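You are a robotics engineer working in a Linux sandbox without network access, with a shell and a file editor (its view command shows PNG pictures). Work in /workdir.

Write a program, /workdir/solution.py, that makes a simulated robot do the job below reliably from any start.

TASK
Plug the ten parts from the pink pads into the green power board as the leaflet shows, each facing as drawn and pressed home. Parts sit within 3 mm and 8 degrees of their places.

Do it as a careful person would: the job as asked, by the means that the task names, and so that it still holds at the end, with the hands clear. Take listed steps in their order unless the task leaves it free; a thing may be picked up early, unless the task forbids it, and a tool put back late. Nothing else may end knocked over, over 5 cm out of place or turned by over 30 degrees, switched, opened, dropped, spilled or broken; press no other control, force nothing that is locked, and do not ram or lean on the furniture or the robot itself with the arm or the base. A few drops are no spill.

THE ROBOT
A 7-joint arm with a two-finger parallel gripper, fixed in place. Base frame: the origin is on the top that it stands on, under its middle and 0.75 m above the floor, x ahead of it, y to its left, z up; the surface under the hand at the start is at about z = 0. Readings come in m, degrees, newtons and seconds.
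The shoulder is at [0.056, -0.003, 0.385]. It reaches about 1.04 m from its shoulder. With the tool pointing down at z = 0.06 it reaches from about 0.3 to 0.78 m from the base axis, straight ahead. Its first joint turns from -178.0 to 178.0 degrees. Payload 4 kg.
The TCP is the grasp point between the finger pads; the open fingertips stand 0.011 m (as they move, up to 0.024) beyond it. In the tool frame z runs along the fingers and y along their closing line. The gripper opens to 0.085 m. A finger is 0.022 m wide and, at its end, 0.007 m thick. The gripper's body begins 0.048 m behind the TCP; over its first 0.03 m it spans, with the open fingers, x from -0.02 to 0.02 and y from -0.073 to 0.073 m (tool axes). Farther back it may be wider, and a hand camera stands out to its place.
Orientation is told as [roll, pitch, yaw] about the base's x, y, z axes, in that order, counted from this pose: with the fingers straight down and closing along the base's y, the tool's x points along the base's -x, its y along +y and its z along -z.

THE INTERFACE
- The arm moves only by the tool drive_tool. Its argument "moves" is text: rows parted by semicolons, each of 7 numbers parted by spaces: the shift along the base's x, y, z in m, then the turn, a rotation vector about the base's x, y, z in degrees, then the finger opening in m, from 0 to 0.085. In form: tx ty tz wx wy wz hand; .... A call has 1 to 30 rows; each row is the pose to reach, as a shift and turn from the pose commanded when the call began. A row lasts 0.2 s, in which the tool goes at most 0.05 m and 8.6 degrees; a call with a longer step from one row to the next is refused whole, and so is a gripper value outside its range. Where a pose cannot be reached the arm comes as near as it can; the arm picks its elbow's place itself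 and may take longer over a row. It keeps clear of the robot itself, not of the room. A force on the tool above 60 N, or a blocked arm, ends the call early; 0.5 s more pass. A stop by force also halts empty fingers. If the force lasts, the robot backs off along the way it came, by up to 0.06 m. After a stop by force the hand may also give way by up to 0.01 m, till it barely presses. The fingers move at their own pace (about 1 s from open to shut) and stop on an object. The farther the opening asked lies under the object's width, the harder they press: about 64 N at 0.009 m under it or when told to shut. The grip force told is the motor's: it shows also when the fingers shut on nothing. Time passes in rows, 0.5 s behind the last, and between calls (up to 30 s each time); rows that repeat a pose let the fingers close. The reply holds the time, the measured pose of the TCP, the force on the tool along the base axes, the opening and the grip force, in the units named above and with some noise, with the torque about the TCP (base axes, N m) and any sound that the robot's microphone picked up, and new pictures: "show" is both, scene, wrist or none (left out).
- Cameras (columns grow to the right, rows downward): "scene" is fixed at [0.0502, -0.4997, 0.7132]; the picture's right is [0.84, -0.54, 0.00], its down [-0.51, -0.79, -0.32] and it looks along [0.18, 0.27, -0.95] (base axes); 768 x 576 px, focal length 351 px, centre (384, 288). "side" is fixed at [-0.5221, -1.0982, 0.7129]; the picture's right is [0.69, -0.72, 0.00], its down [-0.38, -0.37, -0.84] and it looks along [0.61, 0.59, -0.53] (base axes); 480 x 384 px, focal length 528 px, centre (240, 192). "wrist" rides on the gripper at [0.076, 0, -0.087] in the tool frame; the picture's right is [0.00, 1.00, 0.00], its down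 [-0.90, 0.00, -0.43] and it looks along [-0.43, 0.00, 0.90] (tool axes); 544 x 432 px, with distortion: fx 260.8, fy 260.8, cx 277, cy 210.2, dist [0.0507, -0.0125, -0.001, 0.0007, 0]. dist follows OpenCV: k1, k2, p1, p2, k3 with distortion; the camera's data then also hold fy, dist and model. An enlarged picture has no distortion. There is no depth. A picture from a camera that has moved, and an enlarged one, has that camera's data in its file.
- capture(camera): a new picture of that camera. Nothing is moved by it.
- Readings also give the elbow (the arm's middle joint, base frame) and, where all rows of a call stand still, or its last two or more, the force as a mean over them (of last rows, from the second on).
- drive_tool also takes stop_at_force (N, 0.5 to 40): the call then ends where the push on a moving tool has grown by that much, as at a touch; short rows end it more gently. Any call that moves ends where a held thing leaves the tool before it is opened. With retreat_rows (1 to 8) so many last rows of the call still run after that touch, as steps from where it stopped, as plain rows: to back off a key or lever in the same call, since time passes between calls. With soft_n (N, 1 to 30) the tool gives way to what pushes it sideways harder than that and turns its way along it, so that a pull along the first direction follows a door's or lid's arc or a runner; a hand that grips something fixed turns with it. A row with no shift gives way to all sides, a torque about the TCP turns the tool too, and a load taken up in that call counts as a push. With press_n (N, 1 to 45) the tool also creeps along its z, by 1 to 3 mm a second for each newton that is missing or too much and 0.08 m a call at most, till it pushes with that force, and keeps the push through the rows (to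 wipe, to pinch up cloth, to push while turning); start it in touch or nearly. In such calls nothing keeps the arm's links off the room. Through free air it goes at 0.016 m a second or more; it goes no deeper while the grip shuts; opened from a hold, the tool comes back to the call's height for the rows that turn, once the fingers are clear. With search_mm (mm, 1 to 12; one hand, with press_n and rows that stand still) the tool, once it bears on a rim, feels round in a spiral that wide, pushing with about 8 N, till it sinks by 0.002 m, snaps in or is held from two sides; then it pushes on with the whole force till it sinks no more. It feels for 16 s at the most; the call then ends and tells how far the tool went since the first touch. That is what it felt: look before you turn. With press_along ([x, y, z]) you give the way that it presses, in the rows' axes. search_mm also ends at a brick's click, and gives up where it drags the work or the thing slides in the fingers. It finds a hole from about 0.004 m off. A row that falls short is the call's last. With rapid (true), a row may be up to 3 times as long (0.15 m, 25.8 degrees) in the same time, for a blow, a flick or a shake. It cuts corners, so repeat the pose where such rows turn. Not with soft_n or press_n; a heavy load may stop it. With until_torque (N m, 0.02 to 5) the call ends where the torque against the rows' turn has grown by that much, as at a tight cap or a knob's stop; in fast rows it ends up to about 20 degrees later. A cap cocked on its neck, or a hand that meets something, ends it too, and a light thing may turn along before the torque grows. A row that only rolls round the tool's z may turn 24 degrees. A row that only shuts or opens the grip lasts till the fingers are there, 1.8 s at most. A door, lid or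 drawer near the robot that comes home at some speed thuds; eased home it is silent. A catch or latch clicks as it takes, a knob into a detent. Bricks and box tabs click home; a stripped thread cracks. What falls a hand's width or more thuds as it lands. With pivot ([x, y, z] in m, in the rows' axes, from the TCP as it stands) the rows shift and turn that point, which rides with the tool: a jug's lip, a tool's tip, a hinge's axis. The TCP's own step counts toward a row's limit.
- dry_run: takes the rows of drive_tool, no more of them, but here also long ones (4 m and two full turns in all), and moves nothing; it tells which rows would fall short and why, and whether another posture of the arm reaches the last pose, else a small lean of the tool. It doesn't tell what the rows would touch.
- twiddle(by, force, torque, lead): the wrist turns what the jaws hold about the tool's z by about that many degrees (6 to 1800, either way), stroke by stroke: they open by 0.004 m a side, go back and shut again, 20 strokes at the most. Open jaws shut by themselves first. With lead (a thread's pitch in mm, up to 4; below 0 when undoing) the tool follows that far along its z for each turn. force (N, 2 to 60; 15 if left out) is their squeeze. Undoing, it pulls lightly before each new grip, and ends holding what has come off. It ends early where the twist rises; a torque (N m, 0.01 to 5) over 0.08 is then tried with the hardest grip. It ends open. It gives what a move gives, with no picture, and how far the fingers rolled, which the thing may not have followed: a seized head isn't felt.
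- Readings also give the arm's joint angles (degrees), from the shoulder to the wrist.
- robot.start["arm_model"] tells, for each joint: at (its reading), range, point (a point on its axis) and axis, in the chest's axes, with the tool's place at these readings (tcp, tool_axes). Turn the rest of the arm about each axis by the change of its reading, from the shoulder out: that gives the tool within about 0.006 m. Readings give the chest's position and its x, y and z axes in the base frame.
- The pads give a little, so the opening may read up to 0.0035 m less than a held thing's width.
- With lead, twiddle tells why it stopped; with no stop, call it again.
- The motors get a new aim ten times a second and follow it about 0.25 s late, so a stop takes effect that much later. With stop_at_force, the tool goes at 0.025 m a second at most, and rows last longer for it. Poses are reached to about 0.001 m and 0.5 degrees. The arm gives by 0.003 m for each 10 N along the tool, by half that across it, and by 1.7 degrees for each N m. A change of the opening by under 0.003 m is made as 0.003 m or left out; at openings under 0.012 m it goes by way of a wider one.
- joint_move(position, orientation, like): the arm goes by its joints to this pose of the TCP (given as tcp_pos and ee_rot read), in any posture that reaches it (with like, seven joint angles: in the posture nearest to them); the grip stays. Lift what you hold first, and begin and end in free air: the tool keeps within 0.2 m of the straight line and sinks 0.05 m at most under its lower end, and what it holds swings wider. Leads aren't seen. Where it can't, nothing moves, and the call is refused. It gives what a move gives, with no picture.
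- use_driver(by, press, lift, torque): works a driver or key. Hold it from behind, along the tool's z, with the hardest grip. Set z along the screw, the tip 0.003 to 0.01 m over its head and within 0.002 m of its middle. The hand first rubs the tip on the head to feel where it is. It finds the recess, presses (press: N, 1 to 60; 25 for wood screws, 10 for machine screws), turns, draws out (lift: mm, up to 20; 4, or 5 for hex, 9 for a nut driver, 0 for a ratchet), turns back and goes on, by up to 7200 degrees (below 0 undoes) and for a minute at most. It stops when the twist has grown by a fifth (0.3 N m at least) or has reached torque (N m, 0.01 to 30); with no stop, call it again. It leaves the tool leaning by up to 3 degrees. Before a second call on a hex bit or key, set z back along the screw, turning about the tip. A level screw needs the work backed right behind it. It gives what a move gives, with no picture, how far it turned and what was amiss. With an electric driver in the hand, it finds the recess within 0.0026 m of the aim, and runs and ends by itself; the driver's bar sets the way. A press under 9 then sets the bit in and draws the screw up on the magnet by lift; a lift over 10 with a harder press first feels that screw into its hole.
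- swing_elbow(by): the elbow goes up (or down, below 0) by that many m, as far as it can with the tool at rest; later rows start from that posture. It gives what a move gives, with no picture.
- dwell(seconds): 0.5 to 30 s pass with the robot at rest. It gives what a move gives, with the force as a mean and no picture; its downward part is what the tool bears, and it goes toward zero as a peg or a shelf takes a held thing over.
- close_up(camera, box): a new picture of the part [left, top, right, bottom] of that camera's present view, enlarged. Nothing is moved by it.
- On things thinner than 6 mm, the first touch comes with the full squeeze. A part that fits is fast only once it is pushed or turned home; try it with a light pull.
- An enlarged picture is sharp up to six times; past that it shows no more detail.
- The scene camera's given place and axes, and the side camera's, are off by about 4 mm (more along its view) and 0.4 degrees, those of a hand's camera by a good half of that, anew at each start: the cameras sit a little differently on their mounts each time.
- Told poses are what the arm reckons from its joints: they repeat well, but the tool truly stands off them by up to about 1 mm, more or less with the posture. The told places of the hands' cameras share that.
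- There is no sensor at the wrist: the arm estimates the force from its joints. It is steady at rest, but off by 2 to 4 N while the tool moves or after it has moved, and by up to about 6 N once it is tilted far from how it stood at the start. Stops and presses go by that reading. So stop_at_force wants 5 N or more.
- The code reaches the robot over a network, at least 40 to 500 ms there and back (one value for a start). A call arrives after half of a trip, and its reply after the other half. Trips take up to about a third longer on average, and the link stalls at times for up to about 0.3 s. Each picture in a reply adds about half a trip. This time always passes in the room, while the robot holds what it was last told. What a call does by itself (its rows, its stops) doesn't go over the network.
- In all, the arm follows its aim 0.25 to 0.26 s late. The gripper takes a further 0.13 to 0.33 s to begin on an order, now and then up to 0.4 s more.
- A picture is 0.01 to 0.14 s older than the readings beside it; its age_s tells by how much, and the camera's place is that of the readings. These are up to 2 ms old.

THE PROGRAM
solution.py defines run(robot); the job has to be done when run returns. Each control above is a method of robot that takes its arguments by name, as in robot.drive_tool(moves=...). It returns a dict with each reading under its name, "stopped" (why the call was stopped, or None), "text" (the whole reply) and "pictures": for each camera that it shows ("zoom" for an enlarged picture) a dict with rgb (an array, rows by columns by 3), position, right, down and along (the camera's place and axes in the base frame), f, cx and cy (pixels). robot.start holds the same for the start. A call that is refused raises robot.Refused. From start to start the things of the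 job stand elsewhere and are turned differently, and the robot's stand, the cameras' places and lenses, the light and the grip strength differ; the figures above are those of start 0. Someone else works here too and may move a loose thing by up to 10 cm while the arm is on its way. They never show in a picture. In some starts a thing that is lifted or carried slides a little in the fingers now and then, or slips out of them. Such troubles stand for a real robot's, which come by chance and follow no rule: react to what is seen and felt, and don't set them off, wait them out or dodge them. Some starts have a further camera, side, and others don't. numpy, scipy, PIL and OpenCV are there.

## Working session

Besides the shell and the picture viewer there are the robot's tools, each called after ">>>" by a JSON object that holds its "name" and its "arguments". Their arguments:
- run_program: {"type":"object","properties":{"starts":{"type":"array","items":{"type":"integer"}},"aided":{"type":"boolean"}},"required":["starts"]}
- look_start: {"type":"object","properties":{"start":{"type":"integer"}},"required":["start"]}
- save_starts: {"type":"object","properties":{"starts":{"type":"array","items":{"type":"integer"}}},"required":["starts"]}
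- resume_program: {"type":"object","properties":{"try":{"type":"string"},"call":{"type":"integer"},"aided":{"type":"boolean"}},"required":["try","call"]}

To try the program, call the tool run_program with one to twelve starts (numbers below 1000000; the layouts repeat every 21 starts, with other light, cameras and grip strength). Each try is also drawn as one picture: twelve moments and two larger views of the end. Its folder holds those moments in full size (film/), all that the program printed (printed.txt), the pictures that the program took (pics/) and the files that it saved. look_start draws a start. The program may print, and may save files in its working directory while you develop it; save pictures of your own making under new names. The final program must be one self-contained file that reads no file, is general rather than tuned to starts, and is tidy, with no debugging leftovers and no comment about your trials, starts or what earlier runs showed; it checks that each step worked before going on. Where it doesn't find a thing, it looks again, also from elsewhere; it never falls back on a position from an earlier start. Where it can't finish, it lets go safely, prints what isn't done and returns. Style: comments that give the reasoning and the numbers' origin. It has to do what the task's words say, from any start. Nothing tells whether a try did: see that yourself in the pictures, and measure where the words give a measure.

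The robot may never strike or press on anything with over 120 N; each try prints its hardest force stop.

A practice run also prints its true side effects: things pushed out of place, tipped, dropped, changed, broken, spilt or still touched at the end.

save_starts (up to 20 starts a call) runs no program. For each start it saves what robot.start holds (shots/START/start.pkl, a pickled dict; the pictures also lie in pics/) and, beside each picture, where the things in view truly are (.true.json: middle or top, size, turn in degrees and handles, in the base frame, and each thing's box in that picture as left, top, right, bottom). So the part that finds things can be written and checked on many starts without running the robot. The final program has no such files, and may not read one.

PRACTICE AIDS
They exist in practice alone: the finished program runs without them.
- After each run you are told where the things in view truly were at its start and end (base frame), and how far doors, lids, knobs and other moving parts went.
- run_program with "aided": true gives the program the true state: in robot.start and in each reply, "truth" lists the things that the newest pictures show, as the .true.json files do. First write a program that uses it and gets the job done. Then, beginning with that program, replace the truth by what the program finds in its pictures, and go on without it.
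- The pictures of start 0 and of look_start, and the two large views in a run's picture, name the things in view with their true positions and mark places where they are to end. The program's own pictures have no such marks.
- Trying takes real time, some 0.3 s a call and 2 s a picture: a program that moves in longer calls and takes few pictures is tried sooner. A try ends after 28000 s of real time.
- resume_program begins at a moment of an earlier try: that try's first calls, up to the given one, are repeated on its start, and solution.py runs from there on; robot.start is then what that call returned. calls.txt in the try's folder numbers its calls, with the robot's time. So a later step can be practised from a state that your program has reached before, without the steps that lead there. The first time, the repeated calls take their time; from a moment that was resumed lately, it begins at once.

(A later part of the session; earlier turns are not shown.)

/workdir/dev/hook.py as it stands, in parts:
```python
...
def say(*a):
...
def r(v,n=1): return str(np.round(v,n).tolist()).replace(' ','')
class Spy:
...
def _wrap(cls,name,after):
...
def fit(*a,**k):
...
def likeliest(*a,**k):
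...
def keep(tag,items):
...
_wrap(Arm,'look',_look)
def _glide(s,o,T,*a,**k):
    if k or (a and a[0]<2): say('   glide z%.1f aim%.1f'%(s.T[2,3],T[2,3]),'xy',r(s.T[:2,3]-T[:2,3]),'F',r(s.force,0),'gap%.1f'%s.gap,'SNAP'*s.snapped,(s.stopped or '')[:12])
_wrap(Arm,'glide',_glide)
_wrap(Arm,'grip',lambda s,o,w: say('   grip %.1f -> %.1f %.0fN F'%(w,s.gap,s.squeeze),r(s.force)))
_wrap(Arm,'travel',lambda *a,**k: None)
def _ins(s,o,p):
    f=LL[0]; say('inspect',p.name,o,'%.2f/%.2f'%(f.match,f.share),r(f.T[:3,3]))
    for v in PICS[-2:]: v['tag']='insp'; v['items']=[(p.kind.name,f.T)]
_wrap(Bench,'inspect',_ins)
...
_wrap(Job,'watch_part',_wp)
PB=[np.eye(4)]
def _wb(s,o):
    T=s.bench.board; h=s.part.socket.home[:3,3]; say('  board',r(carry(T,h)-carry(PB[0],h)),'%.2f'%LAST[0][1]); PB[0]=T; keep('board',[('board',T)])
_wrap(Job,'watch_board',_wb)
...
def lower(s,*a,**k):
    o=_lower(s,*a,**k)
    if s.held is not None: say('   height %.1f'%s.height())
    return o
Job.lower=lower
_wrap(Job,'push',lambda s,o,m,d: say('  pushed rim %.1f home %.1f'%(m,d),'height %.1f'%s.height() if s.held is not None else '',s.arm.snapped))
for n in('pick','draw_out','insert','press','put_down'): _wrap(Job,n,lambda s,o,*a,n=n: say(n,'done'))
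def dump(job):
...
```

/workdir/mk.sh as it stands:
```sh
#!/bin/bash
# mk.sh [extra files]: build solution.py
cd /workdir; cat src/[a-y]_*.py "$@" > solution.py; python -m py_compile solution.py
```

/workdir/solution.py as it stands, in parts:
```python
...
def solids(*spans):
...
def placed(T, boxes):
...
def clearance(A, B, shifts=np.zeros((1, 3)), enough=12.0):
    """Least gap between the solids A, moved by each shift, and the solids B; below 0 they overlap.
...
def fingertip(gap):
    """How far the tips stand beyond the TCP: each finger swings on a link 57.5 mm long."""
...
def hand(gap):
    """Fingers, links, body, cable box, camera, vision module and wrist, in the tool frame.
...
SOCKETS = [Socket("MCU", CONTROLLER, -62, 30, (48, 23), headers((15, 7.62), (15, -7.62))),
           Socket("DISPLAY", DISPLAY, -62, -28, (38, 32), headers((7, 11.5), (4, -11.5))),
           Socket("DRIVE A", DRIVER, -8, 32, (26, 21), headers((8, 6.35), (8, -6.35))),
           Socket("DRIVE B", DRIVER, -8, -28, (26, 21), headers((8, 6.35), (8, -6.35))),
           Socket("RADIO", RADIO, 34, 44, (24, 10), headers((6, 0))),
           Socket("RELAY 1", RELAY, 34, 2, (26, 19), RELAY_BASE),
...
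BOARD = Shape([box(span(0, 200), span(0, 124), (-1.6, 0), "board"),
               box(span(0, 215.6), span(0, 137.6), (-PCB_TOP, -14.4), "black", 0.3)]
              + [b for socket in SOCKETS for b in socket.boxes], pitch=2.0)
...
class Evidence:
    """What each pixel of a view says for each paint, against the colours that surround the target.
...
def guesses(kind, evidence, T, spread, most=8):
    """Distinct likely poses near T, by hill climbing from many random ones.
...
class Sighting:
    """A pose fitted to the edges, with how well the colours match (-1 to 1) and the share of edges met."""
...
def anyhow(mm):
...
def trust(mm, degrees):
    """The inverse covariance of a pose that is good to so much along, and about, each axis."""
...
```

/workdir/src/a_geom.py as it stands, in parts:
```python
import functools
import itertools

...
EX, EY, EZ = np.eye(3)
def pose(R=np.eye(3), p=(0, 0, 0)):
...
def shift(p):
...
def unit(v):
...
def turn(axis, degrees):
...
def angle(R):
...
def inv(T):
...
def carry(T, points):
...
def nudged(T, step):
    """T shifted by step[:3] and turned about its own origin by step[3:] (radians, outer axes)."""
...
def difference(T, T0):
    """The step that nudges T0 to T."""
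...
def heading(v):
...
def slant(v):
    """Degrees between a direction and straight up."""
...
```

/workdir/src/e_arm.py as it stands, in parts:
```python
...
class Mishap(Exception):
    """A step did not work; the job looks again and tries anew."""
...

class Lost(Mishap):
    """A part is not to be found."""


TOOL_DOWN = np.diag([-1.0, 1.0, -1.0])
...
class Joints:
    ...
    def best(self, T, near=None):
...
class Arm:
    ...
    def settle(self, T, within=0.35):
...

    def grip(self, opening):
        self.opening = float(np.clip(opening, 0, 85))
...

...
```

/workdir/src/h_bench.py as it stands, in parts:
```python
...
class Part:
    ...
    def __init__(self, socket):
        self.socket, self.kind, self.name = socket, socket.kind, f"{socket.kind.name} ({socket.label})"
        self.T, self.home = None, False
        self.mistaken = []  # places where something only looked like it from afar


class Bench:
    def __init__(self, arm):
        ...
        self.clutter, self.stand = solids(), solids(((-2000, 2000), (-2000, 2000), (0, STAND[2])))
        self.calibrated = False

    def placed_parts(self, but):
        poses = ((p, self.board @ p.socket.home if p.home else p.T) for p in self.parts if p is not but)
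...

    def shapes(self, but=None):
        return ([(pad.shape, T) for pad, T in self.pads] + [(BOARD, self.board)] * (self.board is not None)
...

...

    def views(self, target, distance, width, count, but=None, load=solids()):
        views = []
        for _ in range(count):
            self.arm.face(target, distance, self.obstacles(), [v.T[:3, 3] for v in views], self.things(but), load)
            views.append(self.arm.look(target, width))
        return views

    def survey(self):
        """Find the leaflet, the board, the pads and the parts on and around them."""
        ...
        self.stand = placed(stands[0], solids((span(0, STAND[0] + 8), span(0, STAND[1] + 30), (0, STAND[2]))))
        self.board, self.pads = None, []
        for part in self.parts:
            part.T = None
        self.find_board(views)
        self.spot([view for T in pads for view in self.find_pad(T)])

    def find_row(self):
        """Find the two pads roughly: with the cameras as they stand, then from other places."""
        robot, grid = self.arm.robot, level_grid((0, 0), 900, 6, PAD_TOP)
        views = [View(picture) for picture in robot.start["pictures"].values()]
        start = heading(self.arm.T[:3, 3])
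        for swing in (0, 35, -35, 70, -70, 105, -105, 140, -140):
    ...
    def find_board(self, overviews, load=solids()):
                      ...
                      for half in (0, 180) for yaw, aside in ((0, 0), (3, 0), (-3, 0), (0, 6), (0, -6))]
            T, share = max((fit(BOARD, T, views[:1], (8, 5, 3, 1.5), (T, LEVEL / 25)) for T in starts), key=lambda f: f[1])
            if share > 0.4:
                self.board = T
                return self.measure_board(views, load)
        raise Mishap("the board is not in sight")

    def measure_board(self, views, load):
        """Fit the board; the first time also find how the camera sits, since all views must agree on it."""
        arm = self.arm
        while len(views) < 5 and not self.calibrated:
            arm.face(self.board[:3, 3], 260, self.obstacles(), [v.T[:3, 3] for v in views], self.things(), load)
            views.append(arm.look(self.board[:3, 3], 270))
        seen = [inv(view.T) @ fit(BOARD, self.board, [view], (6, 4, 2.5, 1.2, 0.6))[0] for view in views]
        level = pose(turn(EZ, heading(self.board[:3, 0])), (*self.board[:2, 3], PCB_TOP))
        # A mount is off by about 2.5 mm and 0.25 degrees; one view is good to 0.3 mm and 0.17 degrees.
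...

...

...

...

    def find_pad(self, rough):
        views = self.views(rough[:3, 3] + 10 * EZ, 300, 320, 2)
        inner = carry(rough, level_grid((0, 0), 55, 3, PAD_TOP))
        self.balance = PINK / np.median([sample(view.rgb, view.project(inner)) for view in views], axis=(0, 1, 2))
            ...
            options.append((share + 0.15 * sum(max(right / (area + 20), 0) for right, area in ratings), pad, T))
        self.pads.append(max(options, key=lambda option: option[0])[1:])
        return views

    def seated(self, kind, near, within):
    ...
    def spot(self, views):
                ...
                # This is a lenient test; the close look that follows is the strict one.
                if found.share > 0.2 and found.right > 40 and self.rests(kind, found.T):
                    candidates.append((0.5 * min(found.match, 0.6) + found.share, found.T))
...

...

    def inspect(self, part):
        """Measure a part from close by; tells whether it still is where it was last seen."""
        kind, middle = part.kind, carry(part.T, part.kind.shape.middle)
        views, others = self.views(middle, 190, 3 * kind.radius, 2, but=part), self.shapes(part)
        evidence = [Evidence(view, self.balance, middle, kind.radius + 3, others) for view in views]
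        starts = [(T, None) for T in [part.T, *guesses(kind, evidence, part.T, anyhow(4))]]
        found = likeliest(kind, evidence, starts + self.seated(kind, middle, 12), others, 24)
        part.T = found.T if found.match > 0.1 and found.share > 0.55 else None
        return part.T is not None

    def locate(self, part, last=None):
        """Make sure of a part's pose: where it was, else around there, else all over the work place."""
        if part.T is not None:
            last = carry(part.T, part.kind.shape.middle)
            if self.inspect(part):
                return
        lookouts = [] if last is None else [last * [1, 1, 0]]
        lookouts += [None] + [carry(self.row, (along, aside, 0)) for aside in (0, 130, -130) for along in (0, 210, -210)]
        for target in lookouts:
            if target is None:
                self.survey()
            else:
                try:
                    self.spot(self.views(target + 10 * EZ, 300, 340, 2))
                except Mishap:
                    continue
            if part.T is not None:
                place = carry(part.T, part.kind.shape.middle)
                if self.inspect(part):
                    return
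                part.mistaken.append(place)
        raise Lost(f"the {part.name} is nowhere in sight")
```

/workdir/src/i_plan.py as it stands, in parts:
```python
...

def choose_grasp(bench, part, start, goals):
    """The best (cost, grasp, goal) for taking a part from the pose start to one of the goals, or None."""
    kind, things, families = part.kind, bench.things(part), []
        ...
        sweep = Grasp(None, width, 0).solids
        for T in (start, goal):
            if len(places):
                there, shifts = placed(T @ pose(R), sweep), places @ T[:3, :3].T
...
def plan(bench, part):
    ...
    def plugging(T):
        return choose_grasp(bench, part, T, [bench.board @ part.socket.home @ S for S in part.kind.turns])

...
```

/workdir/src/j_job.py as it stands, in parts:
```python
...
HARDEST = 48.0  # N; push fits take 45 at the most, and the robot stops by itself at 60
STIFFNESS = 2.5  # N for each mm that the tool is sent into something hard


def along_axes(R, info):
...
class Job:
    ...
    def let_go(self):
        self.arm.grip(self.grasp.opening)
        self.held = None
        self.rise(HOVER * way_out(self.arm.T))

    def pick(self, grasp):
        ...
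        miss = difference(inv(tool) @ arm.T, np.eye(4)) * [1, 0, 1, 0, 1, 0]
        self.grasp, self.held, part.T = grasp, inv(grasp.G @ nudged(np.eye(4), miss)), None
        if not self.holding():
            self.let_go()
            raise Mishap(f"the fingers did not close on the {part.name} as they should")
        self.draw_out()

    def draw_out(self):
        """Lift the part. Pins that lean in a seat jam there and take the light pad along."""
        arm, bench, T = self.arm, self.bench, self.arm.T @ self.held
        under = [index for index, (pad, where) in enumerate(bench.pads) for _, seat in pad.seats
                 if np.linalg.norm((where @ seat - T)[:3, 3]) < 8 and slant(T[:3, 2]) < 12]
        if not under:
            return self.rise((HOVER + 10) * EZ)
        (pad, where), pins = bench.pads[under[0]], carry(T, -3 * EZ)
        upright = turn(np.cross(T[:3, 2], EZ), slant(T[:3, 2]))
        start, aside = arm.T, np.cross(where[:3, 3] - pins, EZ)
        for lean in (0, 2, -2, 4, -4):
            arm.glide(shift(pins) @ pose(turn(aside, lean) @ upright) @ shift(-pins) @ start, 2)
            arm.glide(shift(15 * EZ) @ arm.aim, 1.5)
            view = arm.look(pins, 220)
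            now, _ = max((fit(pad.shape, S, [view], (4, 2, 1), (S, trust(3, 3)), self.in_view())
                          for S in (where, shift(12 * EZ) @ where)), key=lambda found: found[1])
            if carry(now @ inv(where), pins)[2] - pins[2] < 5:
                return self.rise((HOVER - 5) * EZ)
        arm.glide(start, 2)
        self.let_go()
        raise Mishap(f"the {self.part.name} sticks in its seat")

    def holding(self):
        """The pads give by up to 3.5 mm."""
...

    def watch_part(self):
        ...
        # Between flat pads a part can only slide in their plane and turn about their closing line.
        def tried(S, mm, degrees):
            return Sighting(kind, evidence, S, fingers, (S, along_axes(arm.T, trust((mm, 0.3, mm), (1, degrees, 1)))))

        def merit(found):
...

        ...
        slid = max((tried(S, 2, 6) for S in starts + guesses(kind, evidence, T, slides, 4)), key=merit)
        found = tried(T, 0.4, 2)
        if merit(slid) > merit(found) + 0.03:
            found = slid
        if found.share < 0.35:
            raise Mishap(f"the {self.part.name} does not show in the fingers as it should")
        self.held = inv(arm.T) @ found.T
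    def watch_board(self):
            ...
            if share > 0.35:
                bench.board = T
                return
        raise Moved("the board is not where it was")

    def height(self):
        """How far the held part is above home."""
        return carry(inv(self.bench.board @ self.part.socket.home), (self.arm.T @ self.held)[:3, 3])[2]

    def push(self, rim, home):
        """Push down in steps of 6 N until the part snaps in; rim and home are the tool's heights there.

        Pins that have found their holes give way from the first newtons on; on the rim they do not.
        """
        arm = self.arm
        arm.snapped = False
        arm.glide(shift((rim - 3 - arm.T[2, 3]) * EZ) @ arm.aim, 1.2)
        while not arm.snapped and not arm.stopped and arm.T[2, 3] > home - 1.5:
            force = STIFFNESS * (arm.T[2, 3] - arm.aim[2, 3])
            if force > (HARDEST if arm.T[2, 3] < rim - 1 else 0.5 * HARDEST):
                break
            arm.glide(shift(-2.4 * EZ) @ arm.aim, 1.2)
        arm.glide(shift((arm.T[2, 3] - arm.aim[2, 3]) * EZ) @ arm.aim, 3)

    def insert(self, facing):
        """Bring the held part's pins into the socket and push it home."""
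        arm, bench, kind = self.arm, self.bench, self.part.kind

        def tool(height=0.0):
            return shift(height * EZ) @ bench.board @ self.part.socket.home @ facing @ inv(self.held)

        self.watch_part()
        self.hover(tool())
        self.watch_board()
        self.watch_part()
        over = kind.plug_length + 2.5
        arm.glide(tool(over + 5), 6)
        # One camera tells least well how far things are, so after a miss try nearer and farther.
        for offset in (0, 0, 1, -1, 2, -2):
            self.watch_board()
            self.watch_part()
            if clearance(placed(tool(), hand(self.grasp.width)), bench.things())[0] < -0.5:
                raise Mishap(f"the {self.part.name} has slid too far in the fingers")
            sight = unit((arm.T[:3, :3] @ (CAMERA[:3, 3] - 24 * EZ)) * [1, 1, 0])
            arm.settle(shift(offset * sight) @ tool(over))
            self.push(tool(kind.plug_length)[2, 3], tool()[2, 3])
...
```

View /workdir/pics/m1.png

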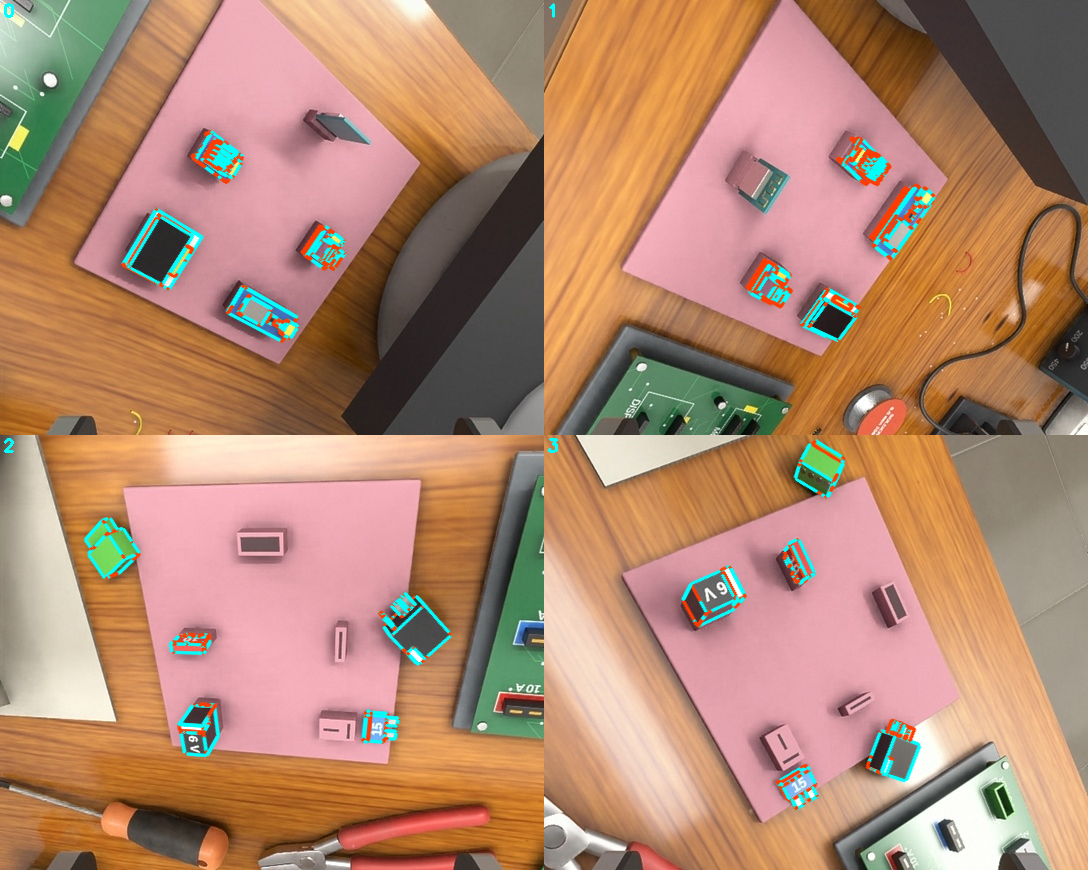

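```bash
cd /workdir && python3 - <<'EOF'
import re
def sub(f,a,b):
    s=open(f).read(); assert s.count(a)==1,(f,a,s.count(a)); open(f,'w').write(s.replace(a,b))
f='src/e_arm.py'
sub(f,'''    def grip(self, opening):''','''    def descend(self, T, point, heights):
        """Bring a point of the tool down through these heights over where it is with the tool at T.

        Each joint lags its aim by its friction, so the tool drifts aside by up to 1 mm as it sets off.
        Each step takes out what the one before has left, until something bears on the tool.
        """
        drift = np.zeros(3)
        for height in heights:
            self.glide(shift(drift + height * EZ) @ T, 2)
            error = carry(T, point) + height * EZ - carry(self.T, point)
            if self.stopped or error[2] < -1.5:
                return
            drift += 0.8 * error * [1, 1, 0]
        self.glide(shift(drift + (heights[-1] - 1.5) * EZ) @ T, 2)

    def grip(self, opening):''')
f='src/h_bench.py'
sub(f,'''        self.T, self.home = None, False
        self.mistaken = []  # places where something only looked like it from afar
''','''        self.T, self.home, self.snapped = None, False, False
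        self.last = None  # where it was last seen or felt
        self.mistaken = []  # places where something only looked like it from afar
''')
sub(f,'''    def views(self, target, distance, width, count, but=None, load=solids()):
        views = []
        for _ in range(count):
            self.arm.face(target, distance, self.obstacles(), [v.T[:3, 3] for v in views], self.things(but), load)
            views.append(self.arm.look(target, width))
        return views
''','''    def views(self, target, distance, width, count, but=None, load=solids(), views=()):
        """Add to the views, each from another side, until there are so many."""
        views = list(views)
        while len(views) < count:
            self.arm.face(target, distance, self.obstacles(), [v.T[:3, 3] for v in views], self.things(but), load)
            views.append(self.arm.look(target, width))
        return views

    def overviews(self, places, load=solids()):
        """Wide views from high above these places along the row, as far as the arm gets there."""
        views = []
        for along in places:
            try:
                views += self.views(carry(self.row, (along, 0, 0)), 500, 1000, 1, load=load)
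            except Slipped:
                raise
            except Mishap:
                continue
        return views
''')
sub(f,'''        views = []
        for along in (-300, -80, 80, 300):
            try:
                views += self.views(carry(self.row, (along, 0, 0)), 500, 1000, 1)
            except Mishap:
                continue
        grid''','''        views = self.overviews((-300, -80, 80, 300))
        grid''')
sub(f,'''        self.board, self.pads = None, []
        for part in self.parts:
            part.T = None
        self.find_board(views)
        self.spot([view for T in pads for view in self.find_pad(T)])
''','''        self.find_board(views)
        views = [self.views(T[:3, 3] + 10 * EZ, 300, 320, 2) for T in pads]
        self.pads = []
        for part in self.parts:
            part.T = None
        self.pads = [self.measure_pad(*found) for found in zip(pads, views)]
        self.spot(sum(views, []))
''')
sub(f,'''        while len(views) < 5 and not self.calibrated:
            arm.face(self.board[:3, 3], 260, self.obstacles(), [v.T[:3, 3] for v in views], self.things(), load)
            views.append(arm.look(self.board[:3, 3], 270))
        seen = [inv(view.T) @ fit(BOARD, self.board, [view], (6, 4, 2.5, 1.2, 0.6))[0] for view in views]
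''','''        if not self.calibrated:
            views = self.views(self.board[:3, 3], 260, 270, 5, views=views)
        seen = [inv(view.T) @ fit(BOARD, self.board, [view], (6, 4, 2.5, 1.2, 0.6), others=self.plugged(self.board))[0]
                for view in views]
''')
sub(f,'def measure_board(self, views, load):','def measure_board(self, views):')
sub(f,'return self.measure_board(views, load)','return self.measure_board(views)')
sub(f,'''            T, share = max((fit(BOARD, T, views[:1], (8, 5, 3, 1.5), (T, LEVEL / 25)) for T in starts), key=lambda f: f[1])
''','''            T, share = max((fit(BOARD, T, views[:1], (8, 5, 3, 1.5), (T, LEVEL / 25), self.plugged(T)) for T in starts),
                           key=lambda found: found[1])
''')
sub(f,'''    def shapes(self, but=None):''','''    def plugged(self, board):
        return [(part.kind.shape, board @ part.socket.home) for part in self.parts if part.home]

    def shapes(self, but=None):''')
sub(f,'''    def find_pad(self, rough):
        views = self.views(rough[:3, 3] + 10 * EZ, 300, 320, 2)
''','''    def measure_pad(self, rough, views):
''')
sub(f,'''        self.pads.append(max(options, key=lambda option: option[0])[1:])
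        return views
''','''        return max(options, key=lambda option: option[0])[1:]

    def follow_pads(self, place):
        """Keep up with a pad near this place that has been nudged by some millimetres."""
        for index, (pad, T) in enumerate(self.pads):
            if np.linalg.norm(T[:2, 3] - place[:2]) < 130:
                others = [(kind.shape, where) for kind, where in self.placed_parts(None)]
                now, share = fit(pad.shape, T, [self.arm.look(place, 220)], (8, 4, 2, 1), (T, LEVEL * 10), others)
                if share > 0.4 and np.linalg.norm(carry(now @ inv(T), place) - place) > 1.5:
                    self.pads[index] = pad, now
''')
sub(f,'''if found.share > 0.2 and found.right > 40 and self.rests(kind, found.T):''','''if found.share > (0.2 if found.right > 40 else 0.45) and found.match > -0.1 and self.rests(kind, found.T):''')
s=open(f).read(); i=s.index('    def inspect(self, part):')
s=s[:i]+'''    def inspect(self, part):
        """Measure a part from close by; tells whether it still is where it was last seen."""
        kind, rough, views = part.kind, part.T, []
        part.last, others = carry(rough, kind.shape.middle), self.shapes(part)
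        for count in (2, 4):  # more views where glare or a neighbour leaves the first ones in doubt
            views = self.views(part.last, 190, 3 * kind.radius, count, but=part, views=views)
            evidence = [Evidence(view, self.balance, part.last, kind.radius + 3, others) for view in views]
            starts = [(T, None) for T in [rough, *guesses(kind, evidence, rough, anyhow(4))]]
            found = likeliest(kind, evidence, starts + self.seated(kind, part.last, 12), others, 24)
            if not 0.35 < found.share < 0.65 and (found.share < 0.5 or found.match > 0.1):
                break
        part.T = found.T if found.share > 0.5 and found.share + found.match > 0.65 else None
        return part.T is not None

    def locate(self, part):
        """Make sure of a part's pose: where it was, else on the pads, where it was last, and all over the work place."""
        def found(views=()):
            for _ in range(3):
                if part.T is None and views:
                    self.spot(views)
                if part.T is None:
                    return False
                if self.inspect(part):
                    self.follow_pads(part.last)
                    return True
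                part.mistaken.append(part.last)
            return False

        lookouts = [] if part.last is None else [part.last * [1, 1, 0]]
        if found():
            return
        lookouts += [carry(self.row, (along, aside, 0)) for aside in (0, 130, -130) for along in (0, 210, -210)]
        part.mistaken = []
        self.survey()
        if found():
            return
        for target in lookouts:
            try:
                if found(self.views(target + 10 * EZ, 300, 340, 2)):
                    return
            except Mishap:
                continue
        part.mistaken = []
        raise Lost(f"the {part.name} is nowhere in sight")

    def off_home(self, part, T):
        """For a pose of a part: where its pins' tips are from their home, its lean, and its turn from its facing."""
        S, tips = inv(self.board @ part.socket.home) @ T, -part.kind.plug_length * EZ
        return carry(S, tips) - tips, slant(S[:3, 2]), min(abs(heading((S @ R)[:3, 0])) for R in part.kind.turns)

    def shows_home(self, part, views):
        """Whether the views show the part within 2 mm and 5 degrees of its place; the task allows 3 and 8."""
        home = self.board @ part.socket.home
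        T, share = fit(part.kind.shape, home, views, (2, 1.2, 0.6), (home, trust(0.3, 1.5)), self.shapes(part))
        return share > 0.4 and np.linalg.norm((T - home)[:3, 3]) < 2 and angle(inv(home) @ T) < 5
'''
open(f,'w').write(s)

f='src/i_plan.py'
sub(f,'''        for T in (start, goal):
            if len(places):''','''        for T in (start, shift(-give * EZ) @ goal):
            if len(places):''')
sub(f,'''def choose_grasp(bench, part, start, goals):
    """The best (cost, grasp, goal) for taking a part from the pose start to one of the goals, or None."""''','''def choose_grasp(bench, part, start, goals, give=0.0):
    """The best (cost, grasp, goal) for taking a part from the pose start to one of the goals, or None.

    give is how much lower than the goal the fingers may get when they push.
    """''')
sub(f,'''for S in part.kind.turns])''','''for S in part.kind.turns], 1.2)''')

f='src/j_job.py'
sub(f,'''        self.grasp, self.held, part.T = grasp, inv(grasp.G @ nudged(np.eye(4), miss)), None
        if not self.holding():
            self.let_go()
''','''        self.grasp, self.held, part.T = grasp, inv(grasp.G @ nudged(np.eye(4), miss)), None
        if not self.holding():
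            self.let_go()
''')
sub(f,'''        self.arm.grip(self.grasp.opening)
        self.held = None
''','''        self.part.T, self.held = self.arm.T @ self.held, None
        self.arm.grip(self.grasp.opening)
''')
s=open(f).read(); i=s.index('    def draw_out(self):'); j=s.index('    def holding(self):')
s=s[:i]+'''    def draw_out(self):
        """Lift the part. Pins that lean in a seat or a socket jam there and take the light pad or board along."""
        arm, bench, T = self.arm, self.bench, self.arm.T @ self.held
        holes = [(pad.shape, where, seat) for pad, where in bench.pads for _, seat in pad.seats]
        holes += [(BOARD, bench.board, socket.home) for socket in SOCKETS]
        shape, where, hole = min(holes, key=lambda h: np.linalg.norm((h[1] @ h[2] - T)[:3, 3]))
        if np.linalg.norm((where @ hole - T)[:3, 3]) > 6 or slant(T[:3, 2]) > 12:
            return self.rise((HOVER + 10) * EZ)
        pins, upright = carry(T, -3 * EZ), turn(np.cross(T[:3, 2], EZ), slant(T[:3, 2]))
        start, aside = arm.T, np.cross(where[:3, 3] - pins, EZ)
        for lean in (0, 2, -2, 4, -4):
            arm.glide(shift(pins) @ pose(turn(aside, lean) @ upright) @ shift(-pins) @ start, 2)
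            arm.glide(shift(15 * EZ) @ arm.aim, 1.5)
            view = arm.look(pins, 220)
            now, _ = max((fit(shape, S, [view], (4, 2, 1), (S, trust(3, 3)), self.in_view())
                          for S in (where, shift(12 * EZ) @ where)), key=lambda found: found[1])
            if carry(now @ inv(where), pins)[2] - pins[2] < 5:
                return self.rise((HOVER - 5) * EZ)
        arm.glide(start, 2)
        self.let_go()
        raise Mishap(f"the {self.part.name} sticks where it is")

'''+s[j:]
i=s.index('    def height(self):')
s=s[:i]+'''    def height(self):
        """How far the held part is above home."""
        return self.bench.off_home(self.part, self.arm.T @ self.held)[0][2]

    def push(self, lowest, probing=False):
        """Push down in steps of 6 N until the part snaps in or the tool is at its lowest; tells the force.

        Pins that have found their holes give way by 1 mm for each 5 to 10 N, pins on the rim hardly at
        all; a probing push ends there, before the part turns in the fingers.
        """
        arm, force, touch = self.arm, 0, -np.inf
        arm.snapped = False
        while not (arm.snapped or force > HARDEST or arm.T[2, 3] < lowest):
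            if not arm.glide(shift(-2.4 * EZ) @ arm.aim, 1.2):
                break
            force = STIFFNESS * (arm.T[2, 3] - arm.aim[2, 3])
            if force > 4:
                touch = max(touch, arm.T[2, 3])
            if probing and force > 20 and touch - arm.T[2, 3] < 1.1:
                force = 0
                break
        arm.glide(shift((arm.T[2, 3] - arm.aim[2, 3]) * EZ) @ arm.aim, 3)
        self.part.snapped = arm.snapped
        return force

    def insert(self, facing):
        """Bring the held part's pins into the socket, push it home and let go."""
        arm, bench, part, length = self.arm, self.bench, self.part, self.part.kind.plug_length

        def tool(height=0.0):
            return shift(height * EZ) @ bench.board @ part.socket.home @ facing @ inv(self.held)

        self.watch_part()
        self.hover(tool())
        self.watch_board()
        self.watch_part()
        arm.glide(tool(length + 9), 6)
        # The holes catch pins that are up to 0.7 mm off. One camera tells least well how far things
        # are, so after a miss try nearer and farther first.
        for along, across in ((0, 0), (0, 0), (0.8, 0), (-0.8, 0), (0, 0.8), (0, -0.8), (1.6, 0), (-1.6, 0)):
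            self.watch_board()
            self.watch_part()
            if clearance(placed(tool(), hand(self.grasp.width)), bench.things())[0] < 0:
                raise Mishap(f"the {part.name} has slid too far in the fingers")
            sight = unit((arm.T[:3, :3] @ (CAMERA[:3, 3] - 24 * EZ)) * [1, 1, 0])
            rim = shift(along * sight + across * np.cross(EZ, sight)) @ tool(length)
            arm.descend(rim, carry(self.held, -length * EZ), (7, 5.5, 4, 2.5))
            force = self.push(tool(-3)[2, 3], probing=True)
            if not part.snapped:
                self.watch_part()
            # Half way in, it is more than the grip can push and is left to be pressed. If a light pull
            # does not free it, it is fast already.
            if (part.snapped or force > 25 and 1.5 < self.height() < length - 2
                    or not arm.glide(shift((length + 9 - self.height()) * EZ) @ arm.T, 2, stop_at_force=TOUCH + 3)):
                return self.let_go()
        raise Mishap(f"the pins of the {part.name} do not find the socket")

    def press(self):
        """Press a part that stands in its socket home with the closed fingertips."""
        arm, bench, part = self.arm, self.bench, self.part
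        options = []
        for yaw in (90, 270, 0, 180):  # the seam between the fingers had better cross the part's long top edges
            R = turn(EZ, yaw) @ TOOL_DOWN
            G = part.socket.home @ pose(R, part.kind.crown + fingertip(0) * EZ)
            if clearance(placed(bench.board @ G, hand(0)), bench.things(part))[0] > MARGIN:
                options.append((arm.joints.best(bench.board @ G, arm.q)[1] + 2 * (yaw % 180 == 0), G))
        if not options:
            raise Mishap(f"the fingers find no room on the {part.name}")
        G = min(options, key=lambda option: option[0])[1]
        # A part that leans has the pins of its high end on the rim; a drag towards its low end frees them.
        drag = 3 * unit(part.T[:3, 2] * [1, 1, 0]) * (slant(part.T[:3, 2]) > 3)
        arm.grip(0)
        self.hover(bench.board @ G)
        self.watch_board()
        arm.settle(shift(18 * EZ) @ bench.board @ G)
        self.lower(-18 * EZ)
        arm.glide(shift(drag - 2 * EZ) @ arm.aim, 1)
        self.push((bench.board @ G)[2, 3] - 3)
        self.rise(HOVER * EZ)

    def put_down(self, place):
        self.hover(place @ inv(self.held))
        with contextlib.suppress(Unseen):
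            self.watch_part()
        self.arm.settle(shift(8 * EZ) @ place @ inv(self.held))
        self.lower(-12 * EZ)
        self.let_go()

    def set_aside(self):
        """Put the held part on a pad, in a way that it stays lying if the grasp allows."""
        bench, kind = self.bench, self.part.kind
        for rest in [*resting_poses(kind), shift(kind.plug_length * EZ)]:
            for place in free_places(bench, self.part, rest):
                tool = place @ inv(self.held)
                if (slant(-tool[:3, 2]) < STEEPEST and clearance(placed(tool, self.grasp.solids), bench.obstacles())[0] > 0
                        and hover_posture(bench, tool) is not None):
                    return self.put_down(place)
        raise Mishap(f"there is no place for the {self.part.name}")

    def recover(self):
        """Free the hand and get it clear, whatever went wrong."""
        arm = self.arm
        arm.aim = arm.T
        for way in (self.set_aside, lambda: (self.lower(-arm.T[2, 3] * EZ, 5), self.let_go())):
            # Fingers that stand where they were sent have nothing between them.
            if self.held is not None and arm.gap > self.grasp.closing + 1:
                with contextlib.suppress(Mishap):
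                    way()
        if self.held is not None:
            self.part.last, self.held = arm.T[:3, 3], None
        with contextlib.suppress(Mishap):
            if arm.T[2, 3] < 110:
                self.rise(HOVER * way_out(arm.T))

    def carry_in(self):
        """Take the part from where it is seen to its socket, or to where it is better to grasp."""
        bench, part = self.bench, self.part
        grasp, goal, direct = plan(bench, part)
        facing = inv(bench.board @ part.socket.home) @ goal
        self.pick(grasp)
        if not direct:
            return self.put_down(goal)
        try:
            self.insert(facing)
        except Moved:
            self.rise(HOVER * EZ)
            bench.find_board(bench.overviews((-80, 80), self.load()), self.load())
            self.insert(facing)

    def plug_in(self, part):
        """Work on a part until it is home. Each round begins by looking where it is and how it lies."""
        bench, self.part, presses = self.bench, part, 0
        for _ in range(ROUNDS):
            try:
                bench.locate(part)
                tips, lean, twist = bench.off_home(part, part.T)
                if np.linalg.norm(tips) < 1.5 and lean < 5 and twist < 5 and (part.snapped or presses):
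                    part.home = True
                    return
                if np.linalg.norm(tips[:2]) < 2.5 and tips[2] < part.kind.plug_length + 3 and lean < 25 and twist < 10 and presses < 2:
                    presses += 1
                    self.press()
                else:
                    presses, part.snapped = 0, False
                    self.carry_in()
                if part.snapped:
                    self.watch_board()
                    part.home = bench.shows_home(part, [self.arm.look(part.T[:3, 3], 4 * part.kind.radius)])
                    if part.home:
                        return
            except Lost as mishap:
                return print(mishap)
            except Mishap as mishap:
                print(f"{mishap}; looking again")
                self.recover()
                if isinstance(mishap, Moved) or part.T is not None:
                    part.T = None

    def check(self):
        """Look the whole board over from two sides; a part that does not show at home is open again."""
        bench = self.bench
        bench.find_board(bench.overviews((-80, 80)))
        views = bench.views(bench.board[:3, 3], 230, 240, 2)
        for part in bench.parts:
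            if part.home and not bench.shows_home(part, views):
                part.T, part.home = bench.board @ part.socket.home, False

    def work(self):
        bench = self.bench
        for attempt in range(3):
            try:
                bench.survey()
                break
            except Mishap as mishap:
                print(f"{mishap}; looking again")
                bench.row = None
        else:
            return
        for _ in range(3):
            for part in bench.parts:
                if not part.home:
                    self.plug_in(part)
            with contextlib.suppress(Mishap):
                self.check()
            if all(part.home for part in bench.parts):
                return


def run(robot):
    job = Job(robot)
    try:
        job.work()
    finally:
        job.recover()
    missing = [part.name for part in job.bench.parts if not part.home]
    print("Not plugged in: " + ", ".join(missing) if missing else "All ten parts are plugged in.")
'''
open(f,'w').write(s)
sub(f,'''STIFFNESS = 2.5  # N for each mm that the tool is sent into something hard
''','''STIFFNESS = 2.5  # N for each mm that the tool is sent into something hard
ROUNDS = 8  # of looking and acting for one part, before the next has its turn
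''')
sub(f,'''raise Mishap(f"the {self.part.name} does not show in the fingers as it should")''','''raise Unseen(f"the {self.part.name} does not show in the fingers as it should")''')
sub(f,'''        def tried(S, mm, degrees):
            return Sighting(kind, evidence, S, fingers, (S, along_axes(arm.T, trust((mm, 0.3, mm), (1, degrees, 1)))))
''','''        def tried(S, mm, degrees, more=0):
            return Sighting(kind, evidence, S, fingers, (S, along_axes(arm.T, trust((mm, 0.3, mm), (1, degrees, 1))) + more))
''')
sub(f,'''        found = tried(T, 0.4, 2)
''','''        # One picture tells the distance to 1 mm only; unless the part has slid, the grasp tells it better.
        sight = np.r_[unit(T[:3, 3] - view.T[:3, 3]), 0, 0, 0]
        found = tried(T, 0.4, 2, np.outer(sight, sight) / 0.02 ** 2)
''')
sub('src/e_arm.py','''class Lost(Mishap):''','''class Unseen(Mishap):
    """The held part does not show as it should."""


class Lost(Mishap):''')
sub('src/a_geom.py','import functools\n','import contextlib\nimport functools\n')
EOF
cat > dev/r1.py <<'EOF'
_run=run
def run(robot):
    t=time.time(); jobs=[]; init=Job.__init__
    def keepjob(s,rb): init(s,rb); jobs.append(s)
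    Job.__init__=keepjob
    try: _run(Spy(robot))
    except Exception: print(traceback.format_exc()[-600:])
    dump(jobs[0]); print([int(p.home) for p in jobs[0].bench.parts],round(time.time()-t),'s real')
EOF
python3 - <<'EOF'
f='/workdir/dev/hook.py'; s=open(f).read()
s=s.replace("""_wrap(Job,'push',lambda s,o,m,d: say('  pushed rim %.1f home %.1f'%(m,d),'height %.1f'%s.height() if s.held is not None else '',s.arm.snapped))""",
"""CURVE=[]
_push=Job.push
def push(s,low,**k):
    CURVE[:]=[]; CUR[0]=s; o=_push(s,low,**k); CUR[0]=None
    say('  PUSH',s.part.name,' '.join(CURVE[:-1]),'SNAP' if s.arm.snapped else 'no %.0f'%o); return o
Job.push=push
CUR=[None]
_wrap(Job,'watch_board',lambda s,o: None)
_wrap(Bench,'shows_home',lambda s,o,p,v: (say('  shows_home',p.name,o,'%.2f'%LAST[0][1],r(difference(inv(s.board@p.socket.home)@LAST[0][0],np.eye(4))*[1,1,1,57,57,57])),keep('home',[(p.kind.name,LAST[0][0])])))
_wrap(Bench,'follow_pads',lambda s,o,p: say('  pad %.2f'%LAST[0][1],r(min((LAST[0][0][:3,3]-T[:3,3] for _,T in s.pads),key=np.linalg.norm))))
_wrap(Job,'recover',lambda s,o: say('recovered'))""")
s=s.replace("def _glide(s,o,T,*a,**k):\n","""def _glide(s,o,T,*a,**k):
    j=CUR[0]
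    if j is not None:
        if j.held is not None: t=j.bench.off_home(j.part,s.T@j.held)[0]
        else: t=carry(inv(j.bench.board@j.part.socket.home),carry(s.T,fingertip(0)*EZ))-j.part.kind.crown
        CURVE.append(('(%.1f,%.1f)'%tuple(t[:2]) if len(CURVE)==0 or s.snapped else '')+'%.1f@%.0f'%(t[2],2.5*(s.T[2,3]-T[2,3]))+('STOP' if s.stopped else '')); return
""")
s=s.replace("h=s.part.socket.home[:3,3]; say('  board',r(carry(T,h)-carry(PB[0],h))","h=s.part.socket.home[:3,3]; say('  board',r(carry(T,h)-carry(T if PB[0] is None else PB[0],h))").replace("PB=[np.eye(4)]","PB=[None]")
s=s.replace("    if s.held is not None: say('   height %.1f'%s.height())\n","")
s=s.replace("for v in PICS[-2:]: v['tag']='insp'; v['items']=[(p.kind.name,f.T)]","for v in PICS[-4:]:\n        if not v['tag']: v['tag']='insp'; v['items']=[(p.kind.name,f.T)]")
open(f,'w').write(s)
EOF
./mk.sh dev/hook.py dev/r1.py && python3 -m pyflakes solution.py 2>/dev/null | head; python3 -c "import ast;ast.parse(open('solution.py').read())"
```

```text
(no output)
```

```bash
cd /workdir && python3 - <<'EOF'
def sub(f,a,b):
    s=open(f).read(); assert s.count(a)==1,(f,a,s.count(a)); open(f,'w').write(s.replace(a,b))
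f='src/h_bench.py'
sub(f,'''        self.find_board(views)
        views = [self.views(T[:3, 3] + 10 * EZ, 300, 320, 2) for T in pads]
        self.pads = []
        for part in self.parts:
            part.T = None
        self.pads = [self.measure_pad(*found) for found in zip(pads, views)]
        self.spot(sum(views, []))
''','''        self.find_board(views)
        views = [self.views(T[:3, 3] + 10 * EZ, 300, 320, 2) for T in pads]
        before = [(part, part.T) for part in self.parts if not self.on_board(part)]
        self.pads = []
        for part, _ in before:
            part.T = None
        self.pads = [self.measure_pad(*found) for found in zip(pads, views)]
        self.spot(sum(views, []))
        for part, T in before:  # what lies farther off than these views show gets its close look later
            part.T = T if part.T is None else part.T
        self.doubt = False

    def on_board(self, part):
        return part.T is not None and beyond(carry(inv(self.board), part.T[:3, 3]), BOARD.size[:2]) < 0

    def move_board(self, T):
        """What lies on the board moves with it."""
        for part in self.parts:
            if self.on_board(part):
                part.T = T @ inv(self.board) @ part.T
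        self.board = T
''')
sub(f,'''                self.board = T
                return self.measure_board(views)''','''                self.move_board(T)
                return self.measure_board(views)''')
sub(f,'''        self.calibrated = False
''','''        self.calibrated = False
        self.doubt = False  # whether things may have been disturbed since the last survey
''')
sub(f,'''        if found():
            return
        lookouts +=''','''        if not self.doubt and found():
            return
        lookouts +=''')
sub(f,'''        lookouts = [] if part.last is None else [part.last * [1, 1, 0]]
        if not self.doubt and found():
            return
        lookouts +=''','''        if not self.doubt and found():
            return
        lookouts = [] if part.last is None else [part.last * [1, 1, 0]]
        lookouts +=''')
f='src/j_job.py'
sub(f,'''                self.recover()
                if isinstance(mishap, Moved) or part.T is not None:
                    part.T = None
''','''                self.recover()
                bench.doubt = True
''')
sub(f,'''                bench.board = T
                return
''','''                return bench.move_board(T)
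''')
EOF
./mk.sh dev/hook.py dev/r1.py
```

```text
(no output)
```

>>> {"name": "run_program", "arguments": {"starts": [2]}}

```text
start 2: the program ran to its end; ended at 1452 s after 1046 calls; force stops 0; side effects: none; picture: runs/030_start2/film.png
truly, at the start (base frame, m): power board middle [0.042, -0.427, 0.016], turned -92.0 degrees; controller module middle [0.097, -0.186, 0.018], turned -92.0 degrees; display module middle [0.09, -0.26, 0.018], turned -2.0 degrees; driver module middle [0.043, -0.175, 0.022], turned -2.0 degrees; driver module middle [0.034, -0.259, 0.022], turned -92.0 degrees; radio module middle [-0.013, -0.215, 0.03], turned -92.0 degrees; relay middle [0.043, -0.567, 0.013], turned 135.0 degrees; relay middle [0.106, -0.689, 0.025], turned -1.0 degrees; red blade fuse middle [0.052, -0.688, 0.02], turned -91.0 degrees; blue blade fuse middle [0.108, -0.579, 0.008], turned -1.0 degrees; terminal plug middle [0.004, -0.733, 0.009], turned 124.0 degrees; relay pad middle [0.057, -0.646, 0.009], turned -91.0 degrees; pin header offcut middle [0.176, -0.361, 0.001], turned -110.0 degrees; module pad middle [0.044, -0.217, 0.011], turned -92.0 degrees; lamp circuit board middle [0.225, -0.42, 0.011], turned -99.0 degrees; pliers middle [0.208, -0.583, 0.008], turned -73.0 degrees
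truly, at the end (base frame, m): power board middle [0.042, -0.428, 0.016], turned -92.0 degrees; controller module middle [0.075, -0.367, 0.032], turned -92.0 degrees; display module middle [0.017, -0.365, 0.032], turned -93.0 degrees; driver module middle [0.015, -0.419, 0.035], turned -92.0 degrees; driver module middle [0.075, -0.422, 0.035], turned -92.0 degrees; radio module middle [0.084, -0.464, 0.044], turned -92.0 degrees; relay middle [0.043, -0.462, 0.039], turned -93.0 degrees; relay middle [0.001, -0.46, 0.039], turned -93.0 degrees; red blade fuse middle [0.081, -0.508, 0.034], turned -91.0 degrees; blue blade fuse middle [0.043, -0.506, 0.034], turned 88.0 degrees; terminal plug middle [-0.001, -0.504, 0.035], turned -92.0 degrees; pin header offcut middle [0.176, -0.361, 0.001], turned -110.0 degrees; lamp circuit board middle [0.225, -0.42, 0.011], turned -99.0 degrees; solder reel middle [0.215, -0.325, 0.011], turned -90.0 degrees; pin header offcut middle [0.273, -0.481, 0.001], turned -60.0 degrees; pin header offcut middle [0.29, -0.464, 0.001], turned 10.0 degrees
truly, parts that move: brass wool slides from 0 (shut) to 12 (open) mm: -0 at the start, -0 to -0 on the way, -0 at the end; fume extractor switch turns from -10 (shut) to 10 (open) degrees: -10 at the start, -10 to -10 on the way, -10 at the end; soldering station switch turns from -10 (shut) to 10 (open) degrees: -10 at the start, -10 to -10 on the way, -10 at the end
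the pins of the radio (RADIO) do not find the socket; looking again
the place is out of reach; looking again
the fingers did not close on the blue fuse (15 A) as they should; looking again
no clear way for the arm; looking again
the pads and the leaflet are not all in sight; looking again
All ten parts are plugged in.
[1, 1, 1, 1, 1, 1, 1, 1, 1, 1] 1769 s real
```

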